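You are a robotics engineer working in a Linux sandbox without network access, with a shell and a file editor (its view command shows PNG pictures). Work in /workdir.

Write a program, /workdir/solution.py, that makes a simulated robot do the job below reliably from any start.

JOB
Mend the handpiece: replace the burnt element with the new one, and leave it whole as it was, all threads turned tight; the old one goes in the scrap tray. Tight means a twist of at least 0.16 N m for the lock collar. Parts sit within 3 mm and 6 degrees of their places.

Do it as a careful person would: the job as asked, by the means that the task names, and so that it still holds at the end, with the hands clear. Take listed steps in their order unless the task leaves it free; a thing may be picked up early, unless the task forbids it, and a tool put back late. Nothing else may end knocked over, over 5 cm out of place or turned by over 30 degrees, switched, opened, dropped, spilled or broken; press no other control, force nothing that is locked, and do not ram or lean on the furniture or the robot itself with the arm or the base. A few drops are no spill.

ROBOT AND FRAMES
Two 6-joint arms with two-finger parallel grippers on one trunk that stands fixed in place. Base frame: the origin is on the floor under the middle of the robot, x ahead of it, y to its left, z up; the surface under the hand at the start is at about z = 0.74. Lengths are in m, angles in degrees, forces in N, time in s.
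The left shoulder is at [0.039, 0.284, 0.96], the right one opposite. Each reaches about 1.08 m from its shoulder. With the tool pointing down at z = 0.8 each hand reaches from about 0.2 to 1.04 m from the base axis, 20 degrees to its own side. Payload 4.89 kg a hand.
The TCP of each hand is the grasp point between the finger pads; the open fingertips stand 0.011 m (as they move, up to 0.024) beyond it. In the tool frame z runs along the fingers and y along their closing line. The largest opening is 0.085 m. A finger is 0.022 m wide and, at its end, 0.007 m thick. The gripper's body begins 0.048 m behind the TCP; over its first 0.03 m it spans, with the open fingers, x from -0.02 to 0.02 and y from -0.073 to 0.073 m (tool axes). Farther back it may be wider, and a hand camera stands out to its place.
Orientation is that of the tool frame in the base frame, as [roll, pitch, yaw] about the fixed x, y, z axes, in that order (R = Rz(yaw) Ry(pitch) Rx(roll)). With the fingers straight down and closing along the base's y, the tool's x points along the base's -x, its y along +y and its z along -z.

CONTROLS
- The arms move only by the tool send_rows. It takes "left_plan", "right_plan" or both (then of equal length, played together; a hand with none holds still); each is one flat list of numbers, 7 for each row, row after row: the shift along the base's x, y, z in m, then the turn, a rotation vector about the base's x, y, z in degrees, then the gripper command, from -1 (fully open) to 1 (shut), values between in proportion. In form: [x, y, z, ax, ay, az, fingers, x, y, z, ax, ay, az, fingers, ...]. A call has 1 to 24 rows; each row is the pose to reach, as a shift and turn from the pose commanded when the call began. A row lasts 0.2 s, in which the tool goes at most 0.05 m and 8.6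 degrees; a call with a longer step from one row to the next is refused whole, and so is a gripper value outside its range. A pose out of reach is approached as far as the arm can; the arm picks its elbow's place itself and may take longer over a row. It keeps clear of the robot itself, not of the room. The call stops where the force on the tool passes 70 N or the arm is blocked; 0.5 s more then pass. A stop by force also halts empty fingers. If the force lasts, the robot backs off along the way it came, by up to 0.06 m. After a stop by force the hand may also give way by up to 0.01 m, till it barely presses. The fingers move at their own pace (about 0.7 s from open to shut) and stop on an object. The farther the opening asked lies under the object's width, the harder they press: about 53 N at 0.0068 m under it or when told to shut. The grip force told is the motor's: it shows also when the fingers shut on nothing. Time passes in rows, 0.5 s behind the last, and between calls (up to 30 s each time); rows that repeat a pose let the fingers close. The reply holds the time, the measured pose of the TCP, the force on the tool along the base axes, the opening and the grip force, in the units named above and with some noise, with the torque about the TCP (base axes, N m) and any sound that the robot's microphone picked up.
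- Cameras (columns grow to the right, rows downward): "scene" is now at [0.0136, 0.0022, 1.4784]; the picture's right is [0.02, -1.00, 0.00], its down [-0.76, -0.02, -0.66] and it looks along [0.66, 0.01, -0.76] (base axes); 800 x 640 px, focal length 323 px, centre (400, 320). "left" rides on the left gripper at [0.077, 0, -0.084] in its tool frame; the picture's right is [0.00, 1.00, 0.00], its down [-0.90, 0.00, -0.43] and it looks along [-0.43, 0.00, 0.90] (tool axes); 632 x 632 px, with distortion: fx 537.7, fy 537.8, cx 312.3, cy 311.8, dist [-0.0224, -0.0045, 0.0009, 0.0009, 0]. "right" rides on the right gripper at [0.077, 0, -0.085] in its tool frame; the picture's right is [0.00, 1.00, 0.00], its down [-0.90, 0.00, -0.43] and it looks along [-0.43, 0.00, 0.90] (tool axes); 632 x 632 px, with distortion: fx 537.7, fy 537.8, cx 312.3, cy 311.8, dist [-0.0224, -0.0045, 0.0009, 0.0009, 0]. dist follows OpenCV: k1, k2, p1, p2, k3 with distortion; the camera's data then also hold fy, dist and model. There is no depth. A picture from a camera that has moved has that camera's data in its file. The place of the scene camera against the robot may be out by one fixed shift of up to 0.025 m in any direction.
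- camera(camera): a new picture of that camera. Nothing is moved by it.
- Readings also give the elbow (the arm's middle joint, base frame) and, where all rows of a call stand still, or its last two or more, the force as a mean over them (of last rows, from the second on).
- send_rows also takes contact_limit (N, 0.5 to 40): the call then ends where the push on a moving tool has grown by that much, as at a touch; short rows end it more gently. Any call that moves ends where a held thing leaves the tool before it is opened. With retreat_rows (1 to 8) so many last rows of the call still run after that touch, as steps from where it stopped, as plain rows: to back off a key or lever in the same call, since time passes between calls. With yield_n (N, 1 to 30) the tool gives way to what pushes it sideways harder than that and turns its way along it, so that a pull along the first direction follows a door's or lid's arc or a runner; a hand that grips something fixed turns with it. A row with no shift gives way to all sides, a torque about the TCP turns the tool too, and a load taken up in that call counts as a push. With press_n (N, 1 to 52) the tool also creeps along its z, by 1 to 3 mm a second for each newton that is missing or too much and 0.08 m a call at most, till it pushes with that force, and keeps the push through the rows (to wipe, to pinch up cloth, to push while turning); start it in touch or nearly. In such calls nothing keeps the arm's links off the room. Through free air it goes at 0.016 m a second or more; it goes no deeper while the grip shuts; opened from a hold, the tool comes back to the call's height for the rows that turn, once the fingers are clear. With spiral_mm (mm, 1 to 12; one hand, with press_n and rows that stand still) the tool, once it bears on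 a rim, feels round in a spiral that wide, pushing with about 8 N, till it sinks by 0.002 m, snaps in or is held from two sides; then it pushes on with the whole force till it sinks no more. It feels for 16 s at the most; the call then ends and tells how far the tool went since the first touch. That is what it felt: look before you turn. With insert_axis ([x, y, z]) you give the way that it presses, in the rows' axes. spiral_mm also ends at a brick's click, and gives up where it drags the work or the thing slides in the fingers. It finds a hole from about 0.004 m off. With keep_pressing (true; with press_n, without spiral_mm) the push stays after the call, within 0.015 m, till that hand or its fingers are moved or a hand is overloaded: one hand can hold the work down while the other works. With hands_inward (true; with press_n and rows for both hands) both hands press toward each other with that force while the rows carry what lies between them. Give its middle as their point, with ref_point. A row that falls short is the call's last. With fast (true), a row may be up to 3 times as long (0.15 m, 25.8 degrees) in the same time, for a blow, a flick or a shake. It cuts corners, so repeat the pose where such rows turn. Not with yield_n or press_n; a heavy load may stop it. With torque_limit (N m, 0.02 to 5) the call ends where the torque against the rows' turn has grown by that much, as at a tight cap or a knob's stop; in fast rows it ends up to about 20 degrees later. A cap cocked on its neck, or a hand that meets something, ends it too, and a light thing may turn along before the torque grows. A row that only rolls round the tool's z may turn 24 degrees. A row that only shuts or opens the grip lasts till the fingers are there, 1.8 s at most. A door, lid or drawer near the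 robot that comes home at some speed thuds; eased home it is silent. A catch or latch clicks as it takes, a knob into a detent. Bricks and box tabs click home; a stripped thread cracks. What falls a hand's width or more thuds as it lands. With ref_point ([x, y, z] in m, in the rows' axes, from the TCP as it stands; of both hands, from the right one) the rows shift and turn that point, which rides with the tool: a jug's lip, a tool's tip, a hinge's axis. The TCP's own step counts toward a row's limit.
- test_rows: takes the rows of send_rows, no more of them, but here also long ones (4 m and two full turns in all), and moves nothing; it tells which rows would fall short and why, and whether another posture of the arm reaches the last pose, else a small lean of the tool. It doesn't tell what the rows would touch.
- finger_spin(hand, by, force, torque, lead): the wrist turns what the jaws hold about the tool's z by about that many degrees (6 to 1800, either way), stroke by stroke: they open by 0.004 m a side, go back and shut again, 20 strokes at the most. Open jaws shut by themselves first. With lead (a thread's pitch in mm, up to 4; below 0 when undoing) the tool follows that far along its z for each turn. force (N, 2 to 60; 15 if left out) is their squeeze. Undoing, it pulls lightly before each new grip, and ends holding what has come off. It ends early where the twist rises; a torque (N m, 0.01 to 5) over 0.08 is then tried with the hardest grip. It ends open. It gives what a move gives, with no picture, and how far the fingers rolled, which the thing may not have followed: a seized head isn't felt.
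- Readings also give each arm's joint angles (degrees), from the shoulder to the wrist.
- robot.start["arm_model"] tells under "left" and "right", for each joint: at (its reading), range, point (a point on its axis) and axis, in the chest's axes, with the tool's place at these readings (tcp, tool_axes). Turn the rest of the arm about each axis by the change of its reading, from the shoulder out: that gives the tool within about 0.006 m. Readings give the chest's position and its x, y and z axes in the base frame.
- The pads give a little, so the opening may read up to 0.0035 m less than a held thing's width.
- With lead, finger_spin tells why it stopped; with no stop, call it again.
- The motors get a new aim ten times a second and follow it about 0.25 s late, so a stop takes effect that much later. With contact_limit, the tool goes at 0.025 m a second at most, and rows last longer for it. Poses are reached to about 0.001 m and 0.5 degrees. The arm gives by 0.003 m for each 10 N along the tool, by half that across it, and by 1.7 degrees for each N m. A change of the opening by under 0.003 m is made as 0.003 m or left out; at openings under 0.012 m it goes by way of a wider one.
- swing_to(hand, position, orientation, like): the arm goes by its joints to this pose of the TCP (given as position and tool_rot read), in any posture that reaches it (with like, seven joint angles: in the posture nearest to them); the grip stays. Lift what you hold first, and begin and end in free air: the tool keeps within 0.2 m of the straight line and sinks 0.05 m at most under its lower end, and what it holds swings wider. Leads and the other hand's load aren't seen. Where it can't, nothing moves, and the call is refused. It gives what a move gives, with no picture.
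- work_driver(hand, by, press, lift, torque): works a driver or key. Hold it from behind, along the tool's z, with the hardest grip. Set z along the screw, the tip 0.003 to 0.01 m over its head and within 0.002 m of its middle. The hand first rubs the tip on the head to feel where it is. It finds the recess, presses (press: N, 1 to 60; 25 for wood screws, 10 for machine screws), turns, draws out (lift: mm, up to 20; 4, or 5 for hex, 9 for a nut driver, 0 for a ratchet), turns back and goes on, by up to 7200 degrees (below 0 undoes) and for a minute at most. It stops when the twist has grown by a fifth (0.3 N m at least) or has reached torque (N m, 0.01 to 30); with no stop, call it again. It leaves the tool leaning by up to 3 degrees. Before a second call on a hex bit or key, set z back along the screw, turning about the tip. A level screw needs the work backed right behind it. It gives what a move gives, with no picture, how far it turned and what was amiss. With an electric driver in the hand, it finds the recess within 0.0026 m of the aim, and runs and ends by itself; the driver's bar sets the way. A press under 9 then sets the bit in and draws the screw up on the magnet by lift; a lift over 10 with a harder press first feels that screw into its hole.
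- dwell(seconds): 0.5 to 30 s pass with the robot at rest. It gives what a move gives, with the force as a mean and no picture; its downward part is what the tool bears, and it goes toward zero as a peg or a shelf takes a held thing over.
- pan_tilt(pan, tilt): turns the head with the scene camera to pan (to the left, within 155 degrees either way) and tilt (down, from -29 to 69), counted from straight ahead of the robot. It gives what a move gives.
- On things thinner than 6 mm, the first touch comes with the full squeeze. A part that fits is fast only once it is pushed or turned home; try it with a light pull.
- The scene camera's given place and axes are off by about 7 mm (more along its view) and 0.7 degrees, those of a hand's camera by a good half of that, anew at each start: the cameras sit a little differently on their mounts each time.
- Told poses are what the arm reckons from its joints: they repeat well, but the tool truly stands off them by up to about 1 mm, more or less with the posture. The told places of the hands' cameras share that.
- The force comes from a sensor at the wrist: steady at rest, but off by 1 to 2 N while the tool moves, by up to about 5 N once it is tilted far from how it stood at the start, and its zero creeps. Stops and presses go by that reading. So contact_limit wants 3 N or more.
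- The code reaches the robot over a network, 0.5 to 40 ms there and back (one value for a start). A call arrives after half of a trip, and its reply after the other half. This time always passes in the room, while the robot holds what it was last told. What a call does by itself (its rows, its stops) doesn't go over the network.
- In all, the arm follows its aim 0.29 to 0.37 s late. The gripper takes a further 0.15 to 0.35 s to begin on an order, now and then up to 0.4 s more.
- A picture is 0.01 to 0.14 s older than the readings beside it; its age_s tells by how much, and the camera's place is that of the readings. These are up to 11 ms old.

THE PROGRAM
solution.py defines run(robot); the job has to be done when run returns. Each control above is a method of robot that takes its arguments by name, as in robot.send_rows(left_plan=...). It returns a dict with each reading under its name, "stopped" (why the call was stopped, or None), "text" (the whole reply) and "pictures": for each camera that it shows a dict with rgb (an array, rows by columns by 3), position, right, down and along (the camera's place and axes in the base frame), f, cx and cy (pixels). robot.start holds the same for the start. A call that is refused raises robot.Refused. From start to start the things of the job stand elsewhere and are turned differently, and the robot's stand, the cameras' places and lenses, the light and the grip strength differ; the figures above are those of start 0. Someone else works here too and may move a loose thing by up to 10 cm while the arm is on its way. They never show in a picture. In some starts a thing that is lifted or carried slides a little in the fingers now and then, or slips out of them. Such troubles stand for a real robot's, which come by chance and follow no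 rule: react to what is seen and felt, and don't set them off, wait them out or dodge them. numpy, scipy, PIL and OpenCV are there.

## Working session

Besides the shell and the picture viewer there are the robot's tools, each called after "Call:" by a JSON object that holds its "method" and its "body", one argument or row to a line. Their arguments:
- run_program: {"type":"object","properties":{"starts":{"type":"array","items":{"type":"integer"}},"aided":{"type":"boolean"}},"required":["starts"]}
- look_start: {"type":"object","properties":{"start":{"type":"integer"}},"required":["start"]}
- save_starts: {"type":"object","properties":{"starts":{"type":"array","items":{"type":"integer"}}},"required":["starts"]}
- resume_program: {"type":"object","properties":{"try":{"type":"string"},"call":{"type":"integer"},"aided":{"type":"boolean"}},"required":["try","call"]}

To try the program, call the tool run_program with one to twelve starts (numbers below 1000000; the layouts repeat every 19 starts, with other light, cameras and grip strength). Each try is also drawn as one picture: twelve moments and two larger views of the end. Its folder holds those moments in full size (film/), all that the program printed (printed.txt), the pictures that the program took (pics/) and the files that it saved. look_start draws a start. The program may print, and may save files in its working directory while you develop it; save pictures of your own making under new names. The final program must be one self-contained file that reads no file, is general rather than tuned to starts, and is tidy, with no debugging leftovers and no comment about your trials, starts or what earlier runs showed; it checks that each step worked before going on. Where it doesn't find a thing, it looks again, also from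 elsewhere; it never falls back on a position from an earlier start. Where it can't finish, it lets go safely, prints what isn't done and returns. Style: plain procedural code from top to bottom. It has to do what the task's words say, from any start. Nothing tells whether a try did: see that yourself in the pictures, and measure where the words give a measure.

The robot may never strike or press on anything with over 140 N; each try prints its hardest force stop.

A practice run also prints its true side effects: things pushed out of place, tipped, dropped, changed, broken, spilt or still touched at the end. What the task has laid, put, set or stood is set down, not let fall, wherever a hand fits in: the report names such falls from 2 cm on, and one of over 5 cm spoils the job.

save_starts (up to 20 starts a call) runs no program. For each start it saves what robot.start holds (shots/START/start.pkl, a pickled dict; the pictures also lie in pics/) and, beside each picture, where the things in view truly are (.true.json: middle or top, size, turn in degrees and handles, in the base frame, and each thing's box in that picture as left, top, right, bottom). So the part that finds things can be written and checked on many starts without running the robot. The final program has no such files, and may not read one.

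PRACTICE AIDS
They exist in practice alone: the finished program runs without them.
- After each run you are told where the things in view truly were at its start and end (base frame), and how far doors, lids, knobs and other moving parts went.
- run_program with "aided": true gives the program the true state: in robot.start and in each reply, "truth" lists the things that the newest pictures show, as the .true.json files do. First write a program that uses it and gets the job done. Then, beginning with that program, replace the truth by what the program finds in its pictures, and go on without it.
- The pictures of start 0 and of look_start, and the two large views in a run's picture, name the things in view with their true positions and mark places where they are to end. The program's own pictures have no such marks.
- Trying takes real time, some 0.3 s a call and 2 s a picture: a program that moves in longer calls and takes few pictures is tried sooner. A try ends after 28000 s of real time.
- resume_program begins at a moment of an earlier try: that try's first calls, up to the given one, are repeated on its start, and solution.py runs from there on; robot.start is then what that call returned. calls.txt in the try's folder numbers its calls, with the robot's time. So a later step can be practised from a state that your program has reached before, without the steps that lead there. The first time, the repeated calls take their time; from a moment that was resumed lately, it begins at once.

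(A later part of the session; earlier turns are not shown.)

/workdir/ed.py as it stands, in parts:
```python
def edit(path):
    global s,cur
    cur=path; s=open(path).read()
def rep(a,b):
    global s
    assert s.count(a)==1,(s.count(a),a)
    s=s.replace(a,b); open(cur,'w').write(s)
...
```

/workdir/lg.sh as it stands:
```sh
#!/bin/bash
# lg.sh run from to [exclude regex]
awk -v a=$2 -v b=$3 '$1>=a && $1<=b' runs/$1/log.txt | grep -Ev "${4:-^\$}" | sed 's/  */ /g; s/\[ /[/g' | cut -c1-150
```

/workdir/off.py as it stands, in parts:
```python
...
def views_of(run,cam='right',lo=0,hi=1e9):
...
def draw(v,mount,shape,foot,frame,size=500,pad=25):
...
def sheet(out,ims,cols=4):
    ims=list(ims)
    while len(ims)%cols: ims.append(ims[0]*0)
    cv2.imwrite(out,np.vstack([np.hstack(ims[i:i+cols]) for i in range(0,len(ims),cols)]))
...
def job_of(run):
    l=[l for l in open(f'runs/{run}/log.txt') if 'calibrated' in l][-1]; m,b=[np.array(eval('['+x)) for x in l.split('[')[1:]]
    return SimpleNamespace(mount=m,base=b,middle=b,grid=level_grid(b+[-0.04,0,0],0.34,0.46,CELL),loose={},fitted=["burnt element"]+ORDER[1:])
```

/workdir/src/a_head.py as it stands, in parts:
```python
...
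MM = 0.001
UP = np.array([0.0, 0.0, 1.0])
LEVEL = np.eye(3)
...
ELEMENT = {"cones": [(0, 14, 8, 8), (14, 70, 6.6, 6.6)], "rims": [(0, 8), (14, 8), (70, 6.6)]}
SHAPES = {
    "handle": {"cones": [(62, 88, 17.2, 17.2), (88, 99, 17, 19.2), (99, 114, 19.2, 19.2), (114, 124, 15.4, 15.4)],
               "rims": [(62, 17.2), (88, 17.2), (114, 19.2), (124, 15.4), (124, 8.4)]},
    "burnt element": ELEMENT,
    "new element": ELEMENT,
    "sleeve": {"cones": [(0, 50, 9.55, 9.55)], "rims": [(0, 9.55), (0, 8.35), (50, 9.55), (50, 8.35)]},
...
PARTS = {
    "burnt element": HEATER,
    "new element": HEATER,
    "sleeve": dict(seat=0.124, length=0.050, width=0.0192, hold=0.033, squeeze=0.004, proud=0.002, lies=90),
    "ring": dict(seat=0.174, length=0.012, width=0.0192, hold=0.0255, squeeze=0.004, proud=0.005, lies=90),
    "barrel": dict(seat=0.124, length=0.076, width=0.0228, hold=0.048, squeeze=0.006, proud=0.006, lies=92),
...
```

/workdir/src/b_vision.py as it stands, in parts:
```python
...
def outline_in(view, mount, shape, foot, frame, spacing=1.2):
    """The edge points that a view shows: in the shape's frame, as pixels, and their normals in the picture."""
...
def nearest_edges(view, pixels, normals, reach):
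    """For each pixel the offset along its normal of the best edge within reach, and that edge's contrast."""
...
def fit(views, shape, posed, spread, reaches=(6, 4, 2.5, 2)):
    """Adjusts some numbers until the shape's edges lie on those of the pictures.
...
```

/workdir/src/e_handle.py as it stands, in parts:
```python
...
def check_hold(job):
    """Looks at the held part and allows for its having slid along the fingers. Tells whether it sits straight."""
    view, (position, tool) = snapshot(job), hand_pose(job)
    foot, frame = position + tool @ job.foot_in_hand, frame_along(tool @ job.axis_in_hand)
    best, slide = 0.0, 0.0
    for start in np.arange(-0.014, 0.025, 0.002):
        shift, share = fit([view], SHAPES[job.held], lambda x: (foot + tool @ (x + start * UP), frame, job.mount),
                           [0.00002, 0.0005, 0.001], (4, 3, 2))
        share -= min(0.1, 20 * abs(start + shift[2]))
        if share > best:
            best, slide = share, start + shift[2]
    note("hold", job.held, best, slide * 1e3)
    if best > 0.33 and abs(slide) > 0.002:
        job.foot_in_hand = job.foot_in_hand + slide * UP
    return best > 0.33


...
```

```bash
cd /workdir && cat src/f_task.py; cat dev.py x3.py
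```

```text
# ---------------------------------------------------------------- working on the handpiece

def seat_of(job, name):
    return job.base + PARTS[name]["seat"] * UP


def pull_free(job):
    """Pulls the held part off its seat, but never so hard that the holder would lift."""
    rest, start = upward_force(job), hand_height(job)
    for _ in range(24):
        nudge(job, 0.0012)
        load = rest - upward_force(job)
        if load > 28:
            break
        if hand_height(job) - start > 0.007 and load < 7:
            return
    nudge(job, start - job.aim[2])
    raise Trouble(f"the {job.held} does not come off")


def lift_clear(job):
    move(job, at_height(job.aim, max(job.aim[2], stack_top(job) - (job.tool @ job.foot_in_hand)[2]) + 0.012), step=0.01)


def feel_palm(job):
    """Lowers the open hand round the collar until its palm meets the barrel. Returns the lowest place of the TCP."""
    lowest = stack_top(job) - PALM
    job.gap = open_round(PARTS["collar"]["width"])
    move(job, at_height(job.base, max(job.aim[2], lowest + 0.012)), tool_frame(0))
    if not lower(job, lowest + 0.005, 4, 0.003):
        lower(job, lowest - 0.004, 3, 0.0008)
    if abs(hand_height(job) - lowest) > 0.003:
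        raise Trouble("the hand can't get round the collar")
    return at_height(job.base, hand_height(job) + 0.0005)


def grip_collar(job, position, yaw, lift=0.0):
    move(job, position + 0.006 * UP)
    roll(job, yaw - yaw_of(job.tool))
    move(job, position, tool_frame(yaw))
    grip(job, "collar", seat_of(job, "collar") + lift * UP)


def unscrew_collar(job, lift):
    """Turns the collar, which stands this far over its seat, until it follows a light pull."""
    lowest = feel_palm(job)
    for stroke in range(8):
        grip_collar(job, lowest, -120, lift + stroke * STROKE_RISE)
        roll(job, 20, STROKE_RISE * 20 / STROKE, 5)
        roll(job, STROKE - 20, STROKE_RISE * (1 - 20 / STROKE))
        start = hand_height(job)
        nudge(job, 0.0035)
        note("stroke", (hand_height(job) - start) * 1e3, upward_force(job))
        if hand_height(job) - start > 0.002:
            return
        nudge(job, -0.0035)
        let_go(job)
    raise Trouble("the collar does not come off")


def screw_collar(job):
    """Runs the collar down its thread and turns it tight."""
    lowest = feel_palm(job)
    for stroke in range(7):
        grip_collar(job, lowest + (STROKE_RISE + 0.0012 * (stroke == 0)) * UP, 180)
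        nudge(job, -0.0012 * (stroke == 0))
        stiff = roll(job, -STROKE, -STROKE_RISE, 14, torque_limit=0.1)
        let_go(job)
        if stiff:
            break
    note("stiff", stroke * 300 + 180 - yaw_of(job.tool))
    grip_collar(job, lowest, 90)
    rest, twists = job.reading["right_torque"][2], [0.0, 0.0]
    while np.mean(twists[-2:]) < TIGHT and twists[-1] < 2 * TIGHT:
        if len(twists) > 60:
            raise Trouble("the collar does not get tight")
        roll(job, -2)
        twists.append(job.reading["right_torque"][2] - rest)
    note("tight", rest, np.array(twists[2:]))
    let_go(job)
    offset = top_part_offset(job, follow_handpiece(job))
    if offset is None or offset[2] > 0.002:
        raise Trouble("the collar has jammed before its seat")


def take_off(job):
    """Ends with the topmost part of the handpiece in the hand."""
    name = job.fitted[-1]
    offset = top_part_offset(job, follow_handpiece(job))
    lift = 0.0 if offset is None or offset[2] < 0.0015 else offset[2]
    foot = seat_of(job, name) + lift * UP
    if name == "collar":
        unscrew_collar(job, lift)
    elif name == "burnt element":
        take_hold(job, name, foot, UP)
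    else:
        reach_for(job, foot + PARTS[name]["hold"] * UP, tool_frame(0), PARTS[name]["width"], stack_top(job) + lift)
        grip(job, name, foot)
    pull_free(job)
    job.fitted.pop()
    lift_clear(job)


def strip(job, count):
    """Takes parts off the handpiece and stands them on the table until only so many are left."""
    while len(job.fitted) > count:
        take_off(job)
        park(job)


def put_on(job):
    """Lowers the held part into its place; where it catches on an edge, it is lifted and tried a little aside."""
    name, tool = job.held, tool_frame(0)
    beside = at_height(job.base, stack_top(job) + 0.035) + [0.022, 0, 0]
    travel(job, beside - tool @ job.foot_in_hand, tool)
    if not check_hold(job) and name not in job.regripped:
        job.regripped.add(name)
        raise Trouble(f"the {name} sits askew in the fingers")
    seated = seat_of(job, name) - tool @ job.foot_in_hand
    move(job, at_height(seated, job.aim[2]), tool)
    move(job, at_height(seated, stack_top(job) + 0.015 + job.foot_in_hand[2]), tool)
    asides = [(0.0007, angle) for angle in range(0, 720, 144)] + [(0.0014, angle) for angle in range(0, 1080, 135)]
    for radius, angle in asides:
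        if not lower(job, seated[2] - 0.01, 9 if name == "nozzle" else 3.5, 0.0012):
            raise Trouble(f"the {name} meets no seat")
        note("lowered", name, (hand_pose(job)[0] - seated) * 1e3, job.reading["right_force"])
        if hand_height(job) - seated[2] < PARTS[name]["proud"]:
            let_go(job)
            job.fitted.append(name)
            del job.loose[name]
            return
        nudge(job, 0.003)
        send(job, [(at_height(seated, job.aim[2] + 0.001) + turn_about(UP, angle) @ [radius, 0, 0], tool)] * 2)
    raise Trouble(f"the {name} does not go into its place")


def unlatched(job):
    """How many push fits on the handpiece have not been heard to snap home."""
    return job.open_fits - (not job.fitted) - ("nozzle" not in job.fitted)


def press_home(job):
    """Presses on the top of the handpiece with the shut fingers. Tells whether it is then at its proper height."""
    error = feel_top(job)
    level, rest, start = hand_height(job) - error, upward_force(job), job.aim[2]
    for _ in range(30):
        if upward_force(job) - rest > 40 or unlatched(job) <= 0 and hand_height(job) - level < 0.0007:
            break
        nudge(job, -0.0014)
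    error = hand_height(job) - level
    note("pressed", job.fitted[-1], (start - level) * 1e3, error * 1e3, upward_force(job) - rest, job.open_fits)
    nudge(job, start + 0.005 - job.aim[2])
    return abs(error) < 0.0009


def latch_element(job):
    if not press_home(job):
        job.checked = 0
        raise Trouble("the new element does not go home")
    job.open_fits -= unlatched(job)


def secure(job):
    """Fastens the part that has just been put on, and checks its seat."""
    name = job.fitted[-1]
    if name == "collar":
        screw_collar(job)
    elif name == "nozzle":
        offset = top_part_offset(job, follow_handpiece(job)) if press_home(job) else None
        if offset is None or np.linalg.norm(offset) > 0.0023:
            raise Trouble("the nozzle does not sit in its place")
    elif name in ("ring", "barrel") and abs(feel_top(job)) > 0.0013:
        job.checked = ORDER.index("sleeve")
        raise Trouble(f"the {name} is not at its height")


# ---------------------------------------------------------------- the job

def take_apart(job):
    strip(job, 1)


def in_tray(job, name):
    foot, axis = job.loose[name]
    ends = np.array([foot, foot + PARTS[name]["length"] * axis])
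    return job.inside_tray[cells_of(job, ends)].min() > 0.002 and ends[:, 2].max() < job.tray[2] + 0.02


def scrap_burnt_element(job):
    name = "burnt element"
    for _ in range(5):
        if name in take_stock(job):
            raise Trouble("the burnt element is not to be seen")
        if name in job.fitted:
            take_off(job)
        elif in_tray(job, name):
            return
        else:
            pick_up(job, name)
        set_down(job, job.tray if placing_tilt(name, job.axis_in_hand)[1] else free_spot(job, name))
    raise Trouble("the burnt element does not stay in the scrap tray")


def rebuild(job):
    """Fits the parts in their order. Those above the last one known to sit well come off again first."""
    while job.checked < len(ORDER):
        strip(job, job.checked)
        if job.checked == 1 or job.checked == 2 and unlatched(job) > 0:
            latch_element(job)
        follow_handpiece(job)
        fetch(job, ORDER[job.checked])
        put_on(job)
        secure(job)
        job.checked += 1
        if job.checked > 2 and unlatched(job) > 0:
            job.checked = 2
            raise Trouble("the new element has sprung out of its socket")


def free_hand(job):
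    """Puts down whatever is held and raises the hand."""
    job.aim, job.tool = hand_pose(job)
    if job.held and job.held not in job.fitted:
        lift_clear(job)
        park(job)
    else:
        let_go(job)
    move(job, at_height(job.aim, max(job.aim[2], job.base[2] + 0.26)), step=0.02, tolerance=0.04)


def recover(job):
    """After a trouble, frees the hand and finds out where the parts are."""
    free_hand(job)
    if job.reference is None:
        return
    if job.fitted[-1:] == [job.lost]:
        job.fitted.pop()
    missing = take_stock(job)
    if job.lost in missing and len(job.fitted) == (ORDER.index(job.lost) if job.lost in ORDER else 0):
        job.fitted.append(job.lost)
    job.lost = None


def carry_out(job, step):
    """Does a step of the job, putting things right and going on after each trouble. Tells whether it got done."""
    upset = False
    while job.troubles < PATIENCE:
        try:
            if upset:
                recover(job)
            step(job)
            return True
        except (Trouble, job.robot.Refused) as trouble:
            print(f"Trouble: {trouble}.")
            note("TROUBLE", trouble)
            job.troubles, upset = job.troubles + 1, True
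    return False


def withdraw(job):
    """Leaves the hand empty and clear of the work."""
    for _ in range(3):
        try:
            free_hand(job)
            job.gap = WIDEST
            travel(job, job.base + [-0.12, -0.1, 0.4], tool_frame(0))
            return
        except (Trouble, job.robot.Refused) as trouble:
            print(f"Trouble: {trouble}.")


def run(robot):
    job = SimpleNamespace(
        robot=robot, reading=robot.start, gap=WIDEST,
        mount=np.zeros(6),  # the error of the hand camera's mount
        base=np.array([0.6, 0, TABLE_HEIGHT]),  # where the handpiece's axis meets the table
        fitted=["burnt element"] + ORDER[1:],  # the parts on the handle
        checked=0,  # how many parts have been refitted and checked
        open_fits=0,  # how many push fits are not home
        loose={},  # foot and axis of each part on the bench
        held=None, lost=None, reference=None, blocked=[], regripped=set(), troubles=0)
    job.aim, job.tool = hand_pose(job)
    steps = [("finding the handpiece", find_handpiece),
             ("finding the scrap tray and the new element", look_over_bench),
             ("taking the handpiece apart", take_apart),
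             ("laying the burnt element in the scrap tray", scrap_burnt_element),
             ("rebuilding the handpiece with the new element", rebuild),
             ("the last look at the scrap tray", scrap_burnt_element)]
    while steps and carry_out(job, steps[0][1]):
        steps.pop(0)
    withdraw(job)
    print("Not done: " + "; ".join(words for words, _ in steps) + "." if steps else "The handpiece is mended.")

_LOG = open('log.txt', 'w')
np.set_printoptions(precision=2, suppress=True, linewidth=200)
def note(*a):
    print(_N[0], *[round(x, 3) if isinstance(x, (float, np.floating)) else x for x in a], file=_LOG); _LOG.flush()
_N = [0]

PATIENCE = 9
_send = send; _grip = grip; _D = {'d': 0, 'plan': None}
_DROPS = 3; _FAR = 0.3
def grip(*a):
    _D['d'] = 0
    return _grip(*a)
def send(job, path, **limits):
    if _D['plan'] is None:
        rng = np.random.default_rng(int(abs(sum(job.robot.start['right_position']) * 1e4) + job.robot.start['pictures']['scene']['rgb'][:40, :40].sum()))
        keys = [(n, 0) for n in ['burnt element'] + ORDER[1:]] + [(n, 1) for n in ORDER]
        _D['plan'] = {keys[i]: rng.uniform(0.03, 0.33) if keys[i][1] else rng.uniform(0.15, 0.42) for i in rng.choice(len(keys), _DROPS, replace=False)}
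        note('PLAN', _D['plan'])
    key = (job.held, int('burnt element' not in job.fitted and job.held != 'burnt element'))
    if job.held and not limits and job.held not in job.fitted and key in _D['plan']:
        last = job.aim
        for i, (p, _) in enumerate(path):
            _D['d'] += np.linalg.norm(p - last); last = p
            if _D['d'] > _D['plan'][key]:
                del _D['plan'][key]
                path = (path + path[-1:] * 3)[:i + 3]
                rows = np.reshape(rows_for(job, path), (-1, 7)); rows[max(0, i - 1):, 6] = 1 - 2 * (PARTS[job.held]['width'] + 0.004) / WIDEST
                take_in(job, job.robot.send_rows(right_plan=rows.ravel().tolist())); job.aim, job.tool = path[-1]
                note('DROP', key, (p - job.base) * 1e3)
                return _send(job, [(job.aim, job.tool)] * 4)
    return _send(job, path, **limits)
_take_stock = take_stock
_TN = {'nozzle': 'air nozzle', 'collar': 'lock collar', 'barrel': 'steel barrel', 'ring': 'guide ring', 'sleeve': 'mica sleeve'}
def take_stock(job):
    out = _take_stock(job)
    if job.lost:
        t = job.robot.truth.get(_TN.get(job.lost, job.lost), {})
        note('STOCK', job.lost, 'missing', out, 'true', (np.array(t.get('centre', job.base)) - job.base) * 1e3, t.get('tilt'), 'believed', *(((middle_of(job, job.lost) - job.base) * 1e3, round(angle_between(UP, job.loose[job.lost][1]))) if job.lost in job.loose else ()))
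    return out
```

```bash
cd /workdir && for s in 28 32 33 34 35 36 37 38; do echo "== $s"; grep -E "DROP|TROUBLE|hold new|lowered new" runs/027_start$s/log.txt | sed 's/  */ /g; s/\[ /[/g' | cut -c1-120 | awk '{k=$2 $3 $4; if (k==last) c++; else c=0; last=k; if (c<2) print}' | head -30; done
```

```text
== 28
227 DROP ('ring', 0) [-172.83 -179.99 224.99]
228 TROUBLE the ring is not in the fingers
405 hold new element 0.422 1.484
408 lowered new element [0.26 0.23 1.13] [-0.6, 1.3, 1.8]
458 DROP ('sleeve', 1) [-129.31 141.76 252.02]
459 TROUBLE the sleeve is not in the fingers
814 TROUBLE the nozzle is not in the fingers
884 DROP ('nozzle', 1) [-162.16 -51.4 73.77]
885 TROUBLE the nozzle is not in the fingers
990 TROUBLE the nozzle is not in the fingers
== 32
260 DROP ('sleeve', 0) [-107.47 -110.84 252.61]
261 TROUBLE the sleeve is not in the fingers
401 DROP ('new element', 1) [-22.47 -119.02 205.51]
402 TROUBLE the new element is not in the fingers
613 TROUBLE the new element can't be stood upright
== 33
227 DROP ('ring', 0) [-169.82 -180.16 165.46]
228 TROUBLE the ring is not in the fingers
401 hold new element 0.66 -14.331
404 lowered new element [-0.02 0.05 15.6 ] [0.3, 0.0, 0.3]
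407 lowered new element [0.38 -0.15 15.7 ] [0.0, 0.3, 0.3]
442 TROUBLE the new element does not go into its place
506 hold new element 0.635 -13.518
509 lowered new element [0.22 0.15 21.52] [0.2, -0.1, 0.5]
512 lowered new element [0.52 0.35 21.82] [0.4, 0.0, -0.2]
547 TROUBLE the new element does not go into its place
611 hold new element 0.581 -14.953
614 lowered new element [0.3 -0.17 16.27] [0.5, -0.4, 0.4]
617 lowered new element [-0. -0.37 16.07] [0.5, -0.4, 0.4]
652 TROUBLE the new element does not go into its place
715 hold new element 0.607 -14.026
718 lowered new element [-0.19 -0.07 15.2 ] [0.5, -0.6, 1.3]
721 lowered new element [1.01 -0.17 15.1 ] [0.2, -0.3, 0.7]
756 TROUBLE the new element does not go into its place
819 hold new element 0.509 -14.107
822 lowered new element [0.11 -0.01 16.77] [0.7, -1.1, 0.4]
825 lowered new element [0.41 0.09 16.37] [0.9, -0.8, 0.5]
860 TROUBLE the new element does not go into its place
923 hold new element 0.453 -0.798
926 lowered new element [-0.27 -0.01 1. ] [0.1, -0.7, 0.8]
974 DROP ('sleeve', 1) [-177.16 183.07 176.37]
975 TROUBLE the sleeve is not in the fingers
1226 TROUBLE the collar is not in the fingers
1391 DROP ('nozzle', 1) [-150.59 0.38 259.86]
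1392 TROUBLE the nozzle is not in the fingers
== 34
259 DROP ('sleeve', 0) [-167.53 179.95 232.26]
260 TROUBLE the sleeve is not in the fingers
398 DROP ('new element', 1) [-81.49 -192.11 152.04]
399 TROUBLE the new element is not in the fingers
471 hold new element 0.483 -1.909
474 lowered new element [0.27 0.18 6.75] [0.0, -0.8, 0.4]
477 lowered new element [0.17 0.18 -0.15] [-0.1, -0.3, 1.6]
626 DROP ('barrel', 1) [-156.34 82.31 269.33]
627 TROUBLE the barrel is not in the fingers
833 TROUBLE the nozzle is not where it was
== 35
101 DROP ('nozzle', 0) [-170.19 -0.03 182.27]
102 TROUBLE the nozzle is not in the fingers
401 hold new element 0.613 1.883
404 lowered new element [0.4 0.08 3.17] [-0.3, -0.2, 0.5]
452 DROP ('sleeve', 1) [-171.96 184.51 138.55]
453 TROUBLE the sleeve is not in the fingers
533 TROUBLE the sleeve is not in the fingers
737 TROUBLE the barrel is not in the fingers
805 TROUBLE the barrel is not in the fingers
== 36
309 DROP ('burnt element', 0) [-9.26 96.51 238.95]
310 TROUBLE the burnt element is not in the fingers
466 hold new element 0.572 -14.005
469 lowered new element [-0.17 0.27 15.22] [0.2, -0.4, 0.5]
472 lowered new element [0.23 -0.03 15.52] [-0.9, -1.3, -0.7]
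507 TROUBLE the new element does not go into its place
571 hold new element 0.578 -0.162
574 lowered new element [0.44 0.15 7.81] [-0.4, -0.3, -0.7]
577 lowered new element [0.64 -0.15 1.31] [-0.1, -0.5, 0.1]
627 DROP ('sleeve', 1) [-146.52 156.52 251.71]
628 TROUBLE the sleeve is not in the fingers
985 DROP ('nozzle', 1) [-170.24 0.76 204.51]
986 TROUBLE the nozzle is not in the fingers
== 37
165 DROP ('collar', 0) [-170.41 89.86 226.38]
166 TROUBLE the collar is not in the fingers
406 DROP ('new element', 1) [-26.91 -145.71 152.44]
407 TROUBLE the new element is not in the fingers
479 hold new element 0.509 -14.292
482 lowered new element [-0.04 -0.02 14.49] [-0.1, -0.2, 0.2]
485 lowered new element [0.16 -0.02 14.39] [-0.6, -0.8, -0.1]
520 TROUBLE the new element does not go into its place
584 hold new element 0.588 -0.193
587 lowered new element [0.15 0.14 7.81] [0.2, -1.4, -0.3]
590 lowered new element [0.85 0.04 9.01] [-0.1, -1.2, -0.4]
685 DROP ('ring', 1) [-170.03 155.7 206.41]
686 TROUBLE the ring is not in the fingers
== 38
102 DROP ('nozzle', 0) [-169.82 0.02 162.77]
103 TROUBLE the nozzle is not in the fingers
196 DROP ('collar', 0) [-70.03 -18.97 265.9 ]
197 TROUBLE the collar is not in the fingers
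325 DROP ('ring', 0) [-170.13 -59.93 105.14]
326 TROUBLE the ring is not in the fingers
499 hold new element 0.438 -1.581
502 lowered new element [0.25 0.25 1.22] [-0.2, -0.6, -0.2]
692 TROUBLE something is in the way of the hand
743 TROUBLE something is in the way of the hand
872 TROUBLE the collar is not where it was
1070 TROUBLE the nozzle is not in the fingers
```

```bash
cd /workdir && cat rec.py ana.py off.py t11.py sv.py sl.py
```

```text
# ---- development recorder ----
import json as _json
class _Rec:
    def __init__(s, robot):
        s._r = robot; s.start = robot.start; s.Refused = robot.Refused; s.f = open('rec.jsonl', 'w'); s.n = 0; s.truth = {}
        s._log('start', {}, robot.start)
    def _log(s, name, kw, r):
        for t in r.get('truth', []):
            if 'centre' in t: s.truth[t['name']] = t
            elif 'top' in t: s.truth[t['name'] + ' top'] = t
        d = {k: v for k, v in r.items() if k not in ('pictures', 'text', 'arm_model')}
        d['extra'] = [l for l in r.get('text', '').split('\n') if name == 'test_rows' or not l.startswith(('left', 'right', 'chest', 'head', 'clock'))]
        d['pics'] = list(r.get('pictures', {}))
        s.f.write(_json.dumps({'n': s.n, 'call': name, 'kw': {k: (v if 'plan' not in k else [len(v) // 7] + list(v[-7:])) for k, v in kw.items()}, 'r': d}, default=lambda o: np.asarray(o).tolist()) + '\n'); s.f.flush()
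    def __getattr__(s, name):
        fn = getattr(s._r, name)
        def call(**kw):
            r = fn(**kw); s.n += 1; _N[0] = s.n; s._log(name, kw, r); return r
        return call
_run = run
def run(robot):
    _run(_Rec(robot))
import json,sys,numpy as np
from scipy.spatial.transform import Rotation as Rot
PARTS=['air nozzle','lock collar','steel barrel','guide ring','mica sleeve','burnt element','new element']
def load(run): return [json.loads(l) for l in open(f'runs/{run}/rec.jsonl')]
def line(c,names=()):
    r=c['r']; s=f"{c['n']} {c['call'][:6]}"
    kw=c['kw']
    for k,v in kw.items():
        if 'plan' in k: s+=f" {k[0]}{v[0]}({v[1]*1e3:.1f},{v[2]*1e3:.1f},{v[3]*1e3:.1f}|{v[6]:.0f})"
        else: s+=f" {k[:5]}={v}"
    if 'right_position' in r:
        s+=f" t{r['clock']:.0f} {r['right_position']} {r['right_tool_rot']} F{r['right_force']} Tz{r['right_torque'][2]} o{r['right_opening']*1e3:.1f} g{r['right_finger_force']:.0f}".replace(', ',',')
    s+=' '+' '.join(e[:150].split('; the commanded')[0].replace('the force on the tool changed by as much as was asked','touch').replace(' (right hand)','') for e in r['extra'] if e!='taken')
    for t in r.get('truth',[]):
        if any(n in t['name'] for n in names) and 'centre' in t: s+=f" <{t['name'].split()[-1][:4]} {t['centre']} y{t.get('yaw')} t{t.get('tilt')}>".replace(', ',',')
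    return s
if __name__=='__main__':
    L=load(sys.argv[1]); a,b=int(sys.argv[2]),int(sys.argv[3])
    for c in L[a:b+1]: print(line(c,sys.argv[4:]))
import glob,json,cv2,numpy as np
from scipy.spatial.transform import Rotation
for f in sorted(glob.glob('/workdir/src/*.py')): exec(compile(open(f).read(),f,'exec'))
def views_of(run,cam='right',lo=0,hi=1e9):
    L=[json.loads(l) for l in open(f'runs/{run}/rec.jsonl')]
    files=sorted(glob.glob(f'runs/{run}/pics/*_{cam}.png'),key=lambda f:int(f.split('/')[-1].split('_')[0]))
    n=sum(1 for c in L[1:] if cam in c['r']['pics']); files=files[-n:]
    out=[];k=-1
    for c in L:
        if 'right_position' in c['r']: r=c['r']
        if c['n'] and cam in c['r']['pics']:
            k+=1
            if not lo<=c['n']<=hi: continue
            f=files[k]; p=json.load(open(f[:-4]+'.json')); p['rgb']=cv2.imread(f)[:,:,::-1]
            v=make_view(p,np.array(r[cam+'_position']),Rotation.from_euler('xyz',r[cam+'_tool_rot'],degrees=True).as_matrix(),r[cam+'_opening']) if cam!='scene' else make_view(p)
            v['n']=c['n']; v['file']=f; v['grip']=r['right_finger_force']; v['truth']={t['name']:t for t in c['r'].get('truth',[]) if 'centre' in t}
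            out.append(v)
    return out
def draw(v,mount,shape,foot,frame,size=500,pad=25):
    _,px,_=outline_in(v,mount,shape,foot,frame,2.0)
    im=cv2.imread(v['file'])
    if not len(px): return cv2.resize(im,(size,size))
    c=(px.min(0)+px.max(0))/2; h=(px.max(0)-px.min(0)).max()/2+pad; s=size/2/h
    M=np.array([[-s,0,size/2+s*c[0]],[0,-s,size/2+s*c[1]]])
    im=cv2.warpAffine(im,M,(size,size),flags=cv2.INTER_CUBIC); im=(255*(im/255)**0.7).astype(np.uint8)
    for p in px@M[:,:2].T+M[:,2]: cv2.circle(im,tuple(int(round(x*4)) for x in p),3,(255,0,255),-1,cv2.LINE_AA,2)
    return im
def sheet(out,ims,cols=4):
    ims=list(ims)
    while len(ims)%cols: ims.append(ims[0]*0)
    cv2.imwrite(out,np.vstack([np.hstack(ims[i:i+cols]) for i in range(0,len(ims),cols)]))
np.set_printoptions(precision=2,suppress=True,linewidth=200)
from types import SimpleNamespace
def note(*a): pass
def job_of(run):
    l=[l for l in open(f'runs/{run}/log.txt') if 'calibrated' in l][-1]; m,b=[np.array(eval('['+x)) for x in l.split('[')[1:]]
    return SimpleNamespace(mount=m,base=b,middle=b,grid=level_grid(b+[-0.04,0,0],0.34,0.46,CELL),loose={},fitted=["burnt element"]+ORDER[1:])
from off import *
import sys
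TN={'nozzle': 'air nozzle', 'collar': 'lock collar', 'barrel': 'steel barrel', 'ring': 'guide ring', 'sleeve': 'mica sleeve','new element':'new element'}
for d in sorted(glob.glob('runs/02[23]*')):
    run=d[5:]; job=job_of(run)
    for l in open(d+'/log.txt'):
        w=l.split()
        if w[1]!='hold': continue
        name=' '.join(w[2:-2]); n=int(w[0]); v=views_of(run,lo=n,hi=n)[0]
        t=v['truth'][TN[name]]; rel=(np.array(t['centre'])-PARTS[name]['length']/2*UP-v['tcp'])@v['tool']
        foot=v['tcp']+v['tool']@[0,0,PARTS[name]['hold']]; R=[]
        for start in np.arange(-0.012,0.0301,0.002):
            sh,share=fit([v],SHAPES[name],lambda x:(foot+v['tool']@(x+start*UP),LEVEL,job.mount),[0.00002,0.0005,0.001],(4,3,2))
            R.append((share,(start+sh[2])*1e3))
        b=max(R); o=max(r for r in R if abs(r[1]-b[1])>3)
        print(run[9:],name[:4],'true',((rel-[0,0,PARTS[name]['hold']])*1e3).round(1)[[0,2]],'best %.2f %.1f other %.2f %.1f'%(*b,*o),end=' | ')
    print()
import sys
from off import *
ims=[]
for a in sys.argv[1:]:
    run,lo,hi=a.split(':')
    for v in views_of(run,lo=int(lo),hi=int(hi)):
        im=cv2.resize(cv2.imread(v['file'])[::-1,::-1],(420,420)); cv2.putText(im,f"{run[4:]} {v['n']}",(5,410),0,0.6,(255,255,0),2); ims.append(im)
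sheet('v/a.png',ims,3)
from ev import *
import re
for d in sorted(glob.glob('runs/'+sys.argv[1]+'/rec.jsonl')):
    d=d[:-10]; L=load(d[5:]); out=[]
    for e in events(d[5:]):
        m=re.match(r'\s+\d+-(\d+) t\d+ (.*): in hand \[(.*)\]->\[(.*)\] tilt (\d+)->(\d+) (.*)',e)
        if m:
            dd=np.array(m[4].split(),float)-np.array(m[3].split(),float)
            if np.linalg.norm(dd)>2.2 and m[7]=='[]':
                p=L[int(m[1])]['kw'].get('right_plan',[0]*4)
                out.append(f"{m[2].split()[-1][:4]}{dd.round().astype(int)}@r{p[0]}({np.hypot(p[1],p[2])*1e3:.0f},{p[3]*1e3:.0f})")
    for c in L:
        if 'left the tool' in (c['r'].get('stopped') or ''): out.append(f"SLIP@{c['n']}")
    if out: print(d[5:],' '.join(out))
```

```bash
cd /workdir && python sl.py '02[2-7]*' 2>&1 | cut -c1-400; cat > t14.py <<'E'
from off import *
ims=[]
for run,n in (('027_start33',401),('027_start36',466),('027_start28',405)):
    job=job_of(run); v=views_of(run,lo=n,hi=n)[0]
    for sl in (0,-0.014):
        foot=v['tcp']+v['tool']@[0,0,0.047+sl]
        ims.append(draw(v,job.mount,SHAPES['new element'],foot,LEVEL,400,60))
sheet('v/a.png',ims,3)
E
python t14.py
```

```text
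022_start3 ring[ 0  1 -2]@r7(0,179) ring[-1 -1 -3]@r10(264,0)
023_start21 SLIP@1437
023_start22 ring[ 1  1 -2]@r6(0,0)
023_start26 barr[4 0 2]@r9(0,-215)
023_start28 barr[ 1  0 17]@r5(0,30) ring[ 0  0 -2]@r10(263,0) SLIP@301 SLIP@588 SLIP@840
025_start28 barr[ 0  0 26]@r8(0,67)
026_start28 SLIP@100
026_start30 ring[4 0 8]@r6(0,0)
027_start28 SLIP@990
027_start33 elem[0 0 2]@r18(321,0)
027_start34 ring[ 0  0 -3]@r15(265,-0)
027_start35 elem[0 0 2]@r10(169,-0) SLIP@533 SLIP@737
027_start37 coll[ 1  0 -5]@r6(0,0)
```

View /workdir/v/a.png

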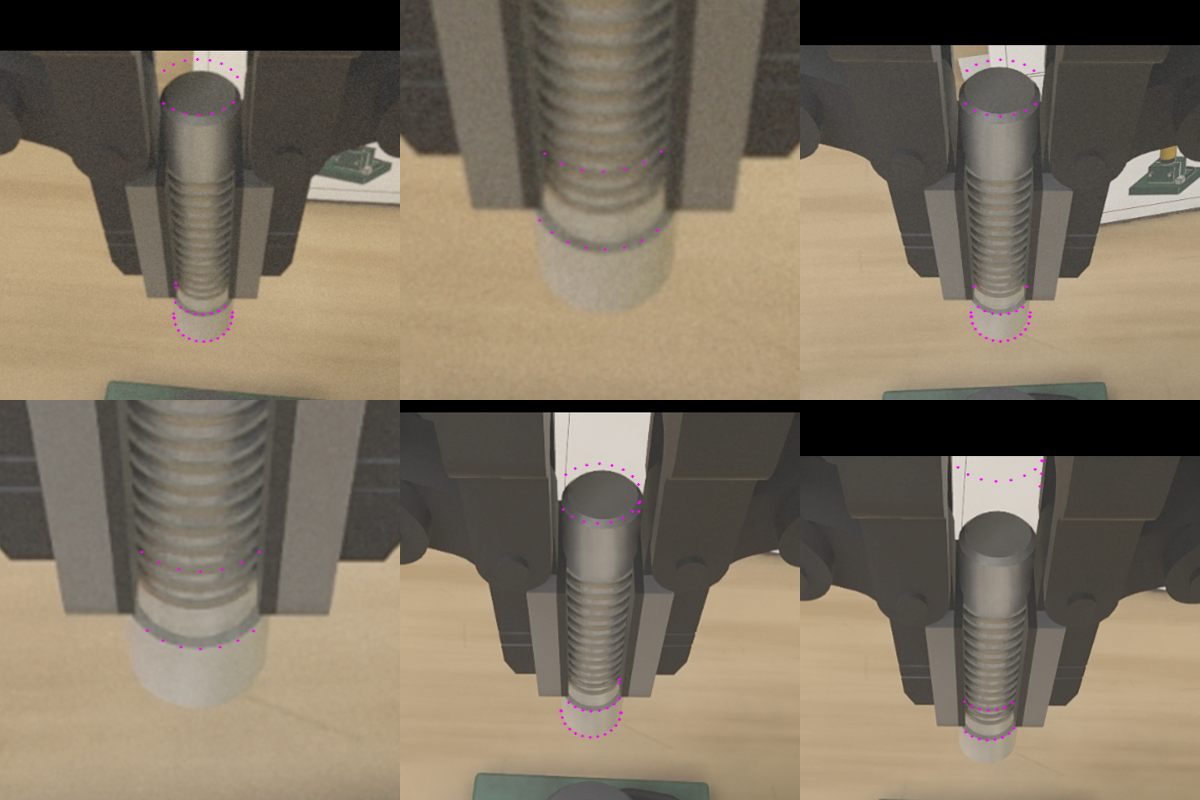

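```bash
cd /workdir && cat > t15.py <<'E'
from off import *
D=[]
for d in sorted(glob.glob('runs/02[2367]*')):
    run=d[5:]; job=job_of(run)
    for l in open(d+'/log.txt'):
        w=l.split()
        if w[1]=='hold' and w[2]=='new':
            n=int(w[0]); v=views_of(run,lo=n,hi=n)[0]
            t=v['truth'].get('new element')
            if t is None: continue
            rel=(np.array(t['centre'])-0.035*UP-v['tcp'])@v['tool']
            D.append((run,job,v,rel))
print(len(D),[ (r[3]*1e3).round(1).tolist() for r in D[-8:]])
# edge response for single rims
def resp(z,r,DD):
    out=[]
    for run,job,v,rel in DD:
        foot=v['tcp']+v['tool']@(rel*[0,0,1])
        sh=dict(cones=[(0,14,8,8),(14,z,r,r)] if z>14 else [(0,14,8,8)],rims=[(z,r)])
        loc,px,nm=outline_in(v,job.mount,sh,foot,LEVEL)
        k=abs(loc[:,2]-z*MM)<1e-6
        if k.sum()==0: continue
        off,c=nearest_edges(v,px[k],nm[k],3)
        out.append(np.mean(np.clip((c-2.5)/3,0,1)*(abs(off)<1.5)))
    return np.mean(out) if out else 0
for DD in (D[-18:],D[:18]):
  print('r:   ',np.arange(5,7.3,0.3))
  for z in np.arange(67,71.1,0.5): print(z,np.array([resp(z,r,DD) for r in np.arange(5,7.3,0.3)]))
E
python t15.py
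```

```text
27 [[-0.1, 0.5, 47.0], [0.3, 0.6, 48.1], [-0.1, 0.4, 47.5], [-0.2, -0.2, 45.2], [0.6, -0.2, 49.6], [-0.7, -0.3, 47.3], [-0.6, -0.1, 47.6], [-0.4, 0.4, 46.6]]
r:    [5.  5.3 5.6 5.9 6.2 6.5 6.8 7.1]
67.0 [0.27 0.3  0.28 0.29 0.32 0.29 0.29 0.28]
67.5 [0.2  0.26 0.34 0.38 0.31 0.33 0.3  0.37]
68.0 [0.16 0.22 0.32 0.36 0.39 0.41 0.4  0.41]
68.5 [0.25 0.21 0.25 0.37 0.46 0.47 0.46 0.39]
69.0 [0.29 0.33 0.37 0.35 0.41 0.46 0.34 0.26]
69.5 [0.33 0.46 0.46 0.45 0.32 0.18 0.24 0.28]
70.0 [0.29 0.39 0.41 0.34 0.28 0.23 0.19 0.21]
70.5 [0.22 0.2  0.24 0.28 0.29 0.27 0.22 0.17]
71.0 [0.14 0.16 0.21 0.2  0.21 0.24 0.27 0.26]
r:    [5.  5.3 5.6 5.9 6.2 6.5 6.8 7.1]
67.0 [0.24 0.31 0.33 0.29 0.33 0.32 0.3  0.32]
67.5 [0.17 0.27 0.35 0.41 0.36 0.34 0.32 0.42]
68.0 [0.18 0.2  0.33 0.42 0.44 0.47 0.47 0.48]
68.5 [0.28 0.25 0.26 0.42 0.54 0.58 0.53 0.38]
69.0 [0.35 0.32 0.4  0.48 0.48 0.46 0.38 0.37]
69.5 [0.32 0.51 0.51 0.47 0.35 0.28 0.31 0.31]
70.0 [0.33 0.4  0.42 0.45 0.38 0.29 0.24 0.28]
70.5 [0.25 0.28 0.3  0.35 0.35 0.34 0.3  0.24]
71.0 [0.18 0.21 0.26 0.28 0.3  0.31 0.32 0.34]
```

```bash
cd /workdir && cat > t15.py <<'E'
from off import *
TN={'nozzle': 'air nozzle', 'collar': 'lock collar', 'barrel': 'steel barrel', 'ring': 'guide ring', 'sleeve': 'mica sleeve','new element':'new element'}
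D={}
for d in sorted(glob.glob('runs/027*')):
    run=d[5:]; job=job_of(run)
    for l in open(d+'/log.txt'):
        w=l.split()
        if w[1]=='hold':
            name=' '.join(w[2:-2]); n=int(w[0]); v=views_of(run,lo=n,hi=n)[0]
            t=v['truth'].get(TN[name])
            if t is None: continue
            rel=(np.array(t['centre'])-PARTS[name]['length']/2*UP-v['tcp'])@v['tool']
            D.setdefault(name,[]).append((run,job,v,rel))
def ev(name,shape):
    out=[]
    for run,job,v,rel in D[name]:
        foot=v['tcp']+v['tool']@[0,0,PARTS[name]['hold']]; R=[]; tr=(rel[2]-PARTS[name]['hold'])*1e3
        for start in np.arange(0,0.029,0.002):
            sh,share=fit([v],shape,lambda x:(foot+v['tool']@(x+start*UP),LEVEL,job.mount),[0.00002,0.0005,0.001],(4,3,2))
            R.append((share,(start+sh[2])*1e3))
        b=max([r for r in R if abs(r[1]-tr)<3]+[(0,0)]); o=max(r for r in R if abs(r[1]-tr)>=3)
        out.append('%.1f: %.2f %.1f / %.2f %.0f'%(tr,*b,*o))
    print(name,' | '.join(out))
for n in D: ev(n,SHAPES[n])
ev('new element',dict(ELEMENT,rims=[(0,8),(14,8),(70,5.6)],cones=[(0,14,8,8),(14,68.7,6.5,6.5)]))
ev('new element',dict(ELEMENT,rims=[(0,8),(14,8),(68.7,6.4),(70,5.6)],cones=[(0,14,8,8),(14,68.7,6.4,6.4)]))
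E
python t15.py
```

```text
new element -0.4: 0.47 -0.1 / 0.42 13 | 0.7: 0.49 -0.0 / 0.42 14 | -0.2: 0.52 0.2 / 0.33 14 | 0.2: 0.56 -0.4 / 0.33 12 | -0.0: 0.48 -0.1 / 0.25 14 | 1.1: 0.41 1.4 / 0.34 14 | 0.5: 0.48 -0.2 / 0.29 12 | -1.8: 0.41 0.1 / 0.42 12 | 2.6: 0.61 2.2 / 0.40 16 | 0.3: 0.52 -0.4 / 0.35 12 | 0.6: 0.55 -0.1 / 0.35 12 | -0.4: 0.37 0.6 / 0.36 12
sleeve -0.0: 0.49 -0.2 / 0.25 14 | -0.6: 0.46 -0.2 / 0.24 12 | -0.4: 0.69 0.5 / 0.25 18 | 0.1: 0.50 0.3 / 0.27 18 | 0.6: 0.71 1.2 / 0.24 14 | -0.4: 0.60 0.0 / 0.23 14
ring -0.6: 0.80 0.8 / 0.41 13 | 0.3: 0.66 0.4 / 0.34 12 | -3.2: 0.00 0.0 / 0.42 8 | -0.0: 0.78 1.5 / 0.34 14 | 0.4: 0.65 -0.0 / 0.37 12 | 0.5: 0.77 1.0 / 0.41 13
barrel -1.0: 0.55 0.2 / 0.32 18 | 0.5: 0.44 1.7 / 0.35 12 | -0.4: 0.58 0.1 / 0.25 14 | 0.6: 0.74 0.6 / 0.24 16 | 0.5: 0.69 -0.5 / 0.22 6
collar -0.2: 0.78 1.2 / 0.27 20 | 1.1: 0.63 1.6 / 0.30 20 | -0.3: 0.64 0.7 / 0.23 19 | 0.3: 0.51 -0.1 / 0.24 18 | -0.5: 0.68 1.3 / 0.27 20 | 0.6: 0.68 0.4 / 0.26 19
nozzle -0.4: 0.59 -0.3 / 0.36 4 | 0.4: 0.89 0.8 / 0.34 16 | -0.4: 0.96 0.2 / 0.34 6 | -0.2: 0.90 -0.6 / 0.41 4 | -0.3: 0.95 0.4 / 0.36 14
new element -0.4: 0.54 -0.0 / 0.41 12 | 0.7: 0.48 0.0 / 0.39 14 | -0.2: 0.47 0.8 / 0.37 10 | 0.2: 0.43 -0.2 / 0.34 8 | -0.0: 0.44 0.1 / 0.24 14 | 1.1: 0.49 1.9 / 0.34 14 | 0.5: 0.39 -0.2 / 0.29 4 | -1.8: 0.37 -0.7 / 0.35 12 | 2.6: 0.77 3.2 / 0.35 6 | 0.3: 0.42 -0.1 / 0.44 4 | 0.6: 0.42 0.1 / 0.37 13 | -0.4: 0.34 -0.2 / 0.33 12
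new element -0.4: 0.49 -0.0 / 0.34 12 | 0.7: 0.48 0.6 / 0.41 14 | -0.2: 0.55 0.5 / 0.31 4 | 0.2: 0.48 -0.0 / 0.36 14 | -0.0: 0.43 0.0 / 0.25 14 | 1.1: 0.52 1.7 / 0.36 14 | 0.5: 0.41 0.1 / 0.29 4 | -1.8: 0.52 -0.9 / 0.48 12 | 2.6: 0.65 3.2 / 0.36 16 | 0.3: 0.44 -0.1 / 0.38 12 | 0.6: 0.47 0.2 / 0.36 14 | -0.4: 0.42 -0.5 / 0.35 12
```

```bash
cd /workdir && python - <<'E'
from ed import *
edit('src/e_handle.py')
rep("np.arange(-0.014, 0.025, 0.002)","np.arange(0, 0.029, 0.002)")
rep("if best > 0.33 and abs(slide) > 0.002:","if best > 0.33 and slide > 0.002:")
E
cat ed.py; ./lg.sh 027_start32 400 720 'peak|follow|offset' | head -60
```

```text
def edit(path):
    global s,cur
    cur=path; s=open(path).read()
def rep(a,b):
    global s
    assert s.count(a)==1,(s.count(a),a)
    s=s.replace(a,b); open(cur,'w').write(s)
def between(a,b): return s[s.index(a):s.index(b,s.index(a)) if b else None]
401 DROP ('new element', 1) [-22.47 -119.02 205.51]
402 TROUBLE the new element is not in the fingers
422 tray [602.7 144.69 743.7 ] 0.011
422 spot burnt element 0.812 [579.66 175.69 750.25] [0.51 -0.86 -0.05]
422 spot sleeve 0.755 [522.66 -122.82 788.91] [0. -0. -1.]
422 spot ring 0.628 [444.7 154.51 739.54] [0. -0. 1.]
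422 spot barrel 0.846 [442.34 63.82 739.53] [0. 0. 1.]
422 spot collar 0.736 [445.09 -115.87 739.17] [-0. -0. 1.]
422 spot nozzle 0.601 [445.24 -25.85 739.32] [0. -0. 1.]
437 found new element 0.726 [613.33 -172.01 751.7 ] [0.01 -1. -0.02] 0 1.0
437 STOCK new element missing [] true [-1.46 -181.7 12.3 ] 91 believed [-0.94 -180.71 11.24] 91
463 spot new element 0.728 [613.16 -171.98 751.92] [0. -1. -0.03]
464 choice 38.036 [(0, 0)] 0
470 grip new element 70.0 46.1 [0.9, -0.2, 0.8]
473 choice 12.215 [(-75, 0), (15, 0)] 0
478 set new element 0.009
497 spot new element 0.734 [480.56 -203.97 747.79] [-0.97 -0.23 -0.03]
498 choice 12.025 [(13, 0)] 0
504 grip new element 12.8 48.0 [1.1, -0.6, 0.1]
507 choice 11.981 [(0, 0), (0, 0)] 0
512 set new element -0.275
530 spot new element 0.718 [479.55 -205.43 747.2 ] [-1. -0.01 -0.02]
531 choice 11.954 [(1, 0)] 0
537 grip new element 12.8 47.5 [0.7, 0.0, -0.1]
540 choice 11.949 [(0, 0), (0, 0)] 0
545 set new element -0.795
563 spot new element 0.703 [479.19 -205.72 747.89] [-1. -0. -0.03]
564 choice 11.953 [(0, 0)] 0
570 grip new element 12.8 39.7 [0.9, -0.1, -0.2]
573 choice 11.948 [(0, -1), (0, 0)] 0
578 set new element -0.351
596 spot new element 0.739 [479.08 -205.64 747.74] [-1. -0.01 -0.02]
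597 choice 11.956 [(0, 0)] 0
603 grip new element 12.8 44.5 [0.1, -0.2, -0.5]
606 choice 11.949 [(0, 0), (0, 0)] 0
611 set new element -0.065
613 TROUBLE the new element can't be stood upright
633 tray [602.7 144.69 743.7 ] 0.011
633 spot burnt element 0.767 [579.73 175.91 749.7 ] [0.51 -0.86 -0.03]
633 spot new element 0.809 [480.08 -205.75 744.16] [-1. -0.01 -0.03]
633 spot sleeve 0.69 [522.88 -122.8 788.34] [0. 0. -1.]
633 spot ring 0.642 [444.75 154.67 739.52] [-0. -0. 1.]
633 spot barrel 0.802 [442.47 63.81 739.5 ] [0. 0. 1.]
633 spot collar 0.708 [445.08 -115.84 739.02] [-0. -0. 1.]
633 spot nozzle 0.541 [445.4 -25.8 739.28] [0. -0. 1.]
658 spot new element 0.606 [479.61 -205.32 747.04] [-1. -0. -0.04]
659 choice 15.0 [(-90, 0)] 0
665 grip new element 70.0 44.6 [-1.8, -1.0, 5.3]
668 choice 11.867 [(-90, 0), (0, 0)] 0
673 set new element -1.902
692 spot new element 0.744 [479.46 -206.13 747.48] [-1. -0. -0.02]
693 choice 11.953 [(0, 0)] 0
699 grip new element 12.8 41.9 [0.4, 0.8, -0.2]
702 choice 11.948 [(0, 0), (0, 0)] 0
707 set new element -0.606
```

```bash
cd /workdir && cat t12.py; ./lg.sh 027_start34 398 475 'peak|follow|offset|spot|tray'; ./lg.sh 027_start37 406 480 'peak|follow|offset|spot|tray'; grep -h -B1 -A3 "grip new element 1" runs/02[356]*/log.txt | grep choice | sed 's/  */ /g' | grep -v '(0, 0)\] 0' | head -20
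```

```text
from off import *
import time,off
run='023_start27'; job=job_of(run); V=views_of(run,lo=642,hi=656)
t=time.time(); print(best_pose(V,job.mount,'barrel',np.array([430.72,192.46,739.9])*MM),time.time()-t)
run='023_start24'; job=job_of(run); V=views_of(run,lo=27,hi=47)[:6]; map_bench(job,V); find_tray(job,V); job.blocked=[]; job.fitted=[]
job.loose={'collar':(np.array([.387,-.123,.74]),UP),'nozzle':(np.array([.393,-.034,.74]),UP),'ring':(np.array([.401,-.214,.74]),UP)}
def show(name,foot,axis):
    t=time.time(); C=sorted(grasp_choices(job,obstacles(job,name),name,foot,unit(axis)),key=lambda c:c.cost)
    print(name,len(C),round(time.time()-t,2),[(round(c.cost,1),round(yaw_of(c.hand[0][1])),round(np.degrees(np.arcsin(-c.hand[0][1][2,0]))),c.width,((c.hand[0][0]-foot)*1e3).round()) for c in C[:3]])
show('new element',np.array([422.14,-89.34,748.77])*MM,[-0.21,-0.98,-0.02])
for d in (0.07,0.08,0.09): show('new element',job.base+[-d,0.035,0.008],[0.07,-1,-0.02])
show('ring',job.base+[-0.072,0,0],UP)
show('ring',job.base+[-0.072,0,0.0096],[0,1,0])
show('nozzle',job.base+[-0.17,0,0.017],turn_about([1,0,0],109)@UP)
show('collar',job.base+[-0.17,0,0.019],-UP)
show('barrel',job.base+[-0.17,0.08,0.076],-UP)
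398 DROP ('new element', 1) [-81.49 -192.11 152.04]
399 TROUBLE the new element is not in the fingers
434 found new element 0.586 [469.88 -292.01 742.7 ] [0. -0. 1.] 0 1.0
434 STOCK new element missing [] true [-81.9 -192.66 39. ] 0 believed [-82.02 -192.66 37.7 ] 0
461 choice 0.0 [(0, 0)] 0
467 grip new element 13.3 43.7 [0.3, 0.0, 0.4]
471 hold new element 0.483 -1.909
474 lowered new element [0.27 0.18 6.75] [0.0, -0.8, 0.4]
406 DROP ('new element', 1) [-26.91 -145.71 152.44]
407 TROUBLE the new element is not in the fingers
442 found new element 0.652 [593.45 -212.62 742.83] [-0. -0. 1.] 0 1.0
442 STOCK new element missing [] true [-26.45 -145.96 38.9 ] 0 believed [-27. -145.59 37.73] 0
469 choice 0.0 [(0, 0)] 0
475 grip new element 12.7 32.0 [0.1, -0.8, 0.2]
479 hold new element 0.509 -14.292
352 choice 0.0 0.0 0.0
425 choice 0.0 0.0 0.0
377 choice 0.0 0.0 0.0
368 choice 0.0 0.0 0.0
460 choice 0.0 0.0 0.0
400 choice 0.0 0.0 0.0
443 choice 0.0 0.0 0.0
```

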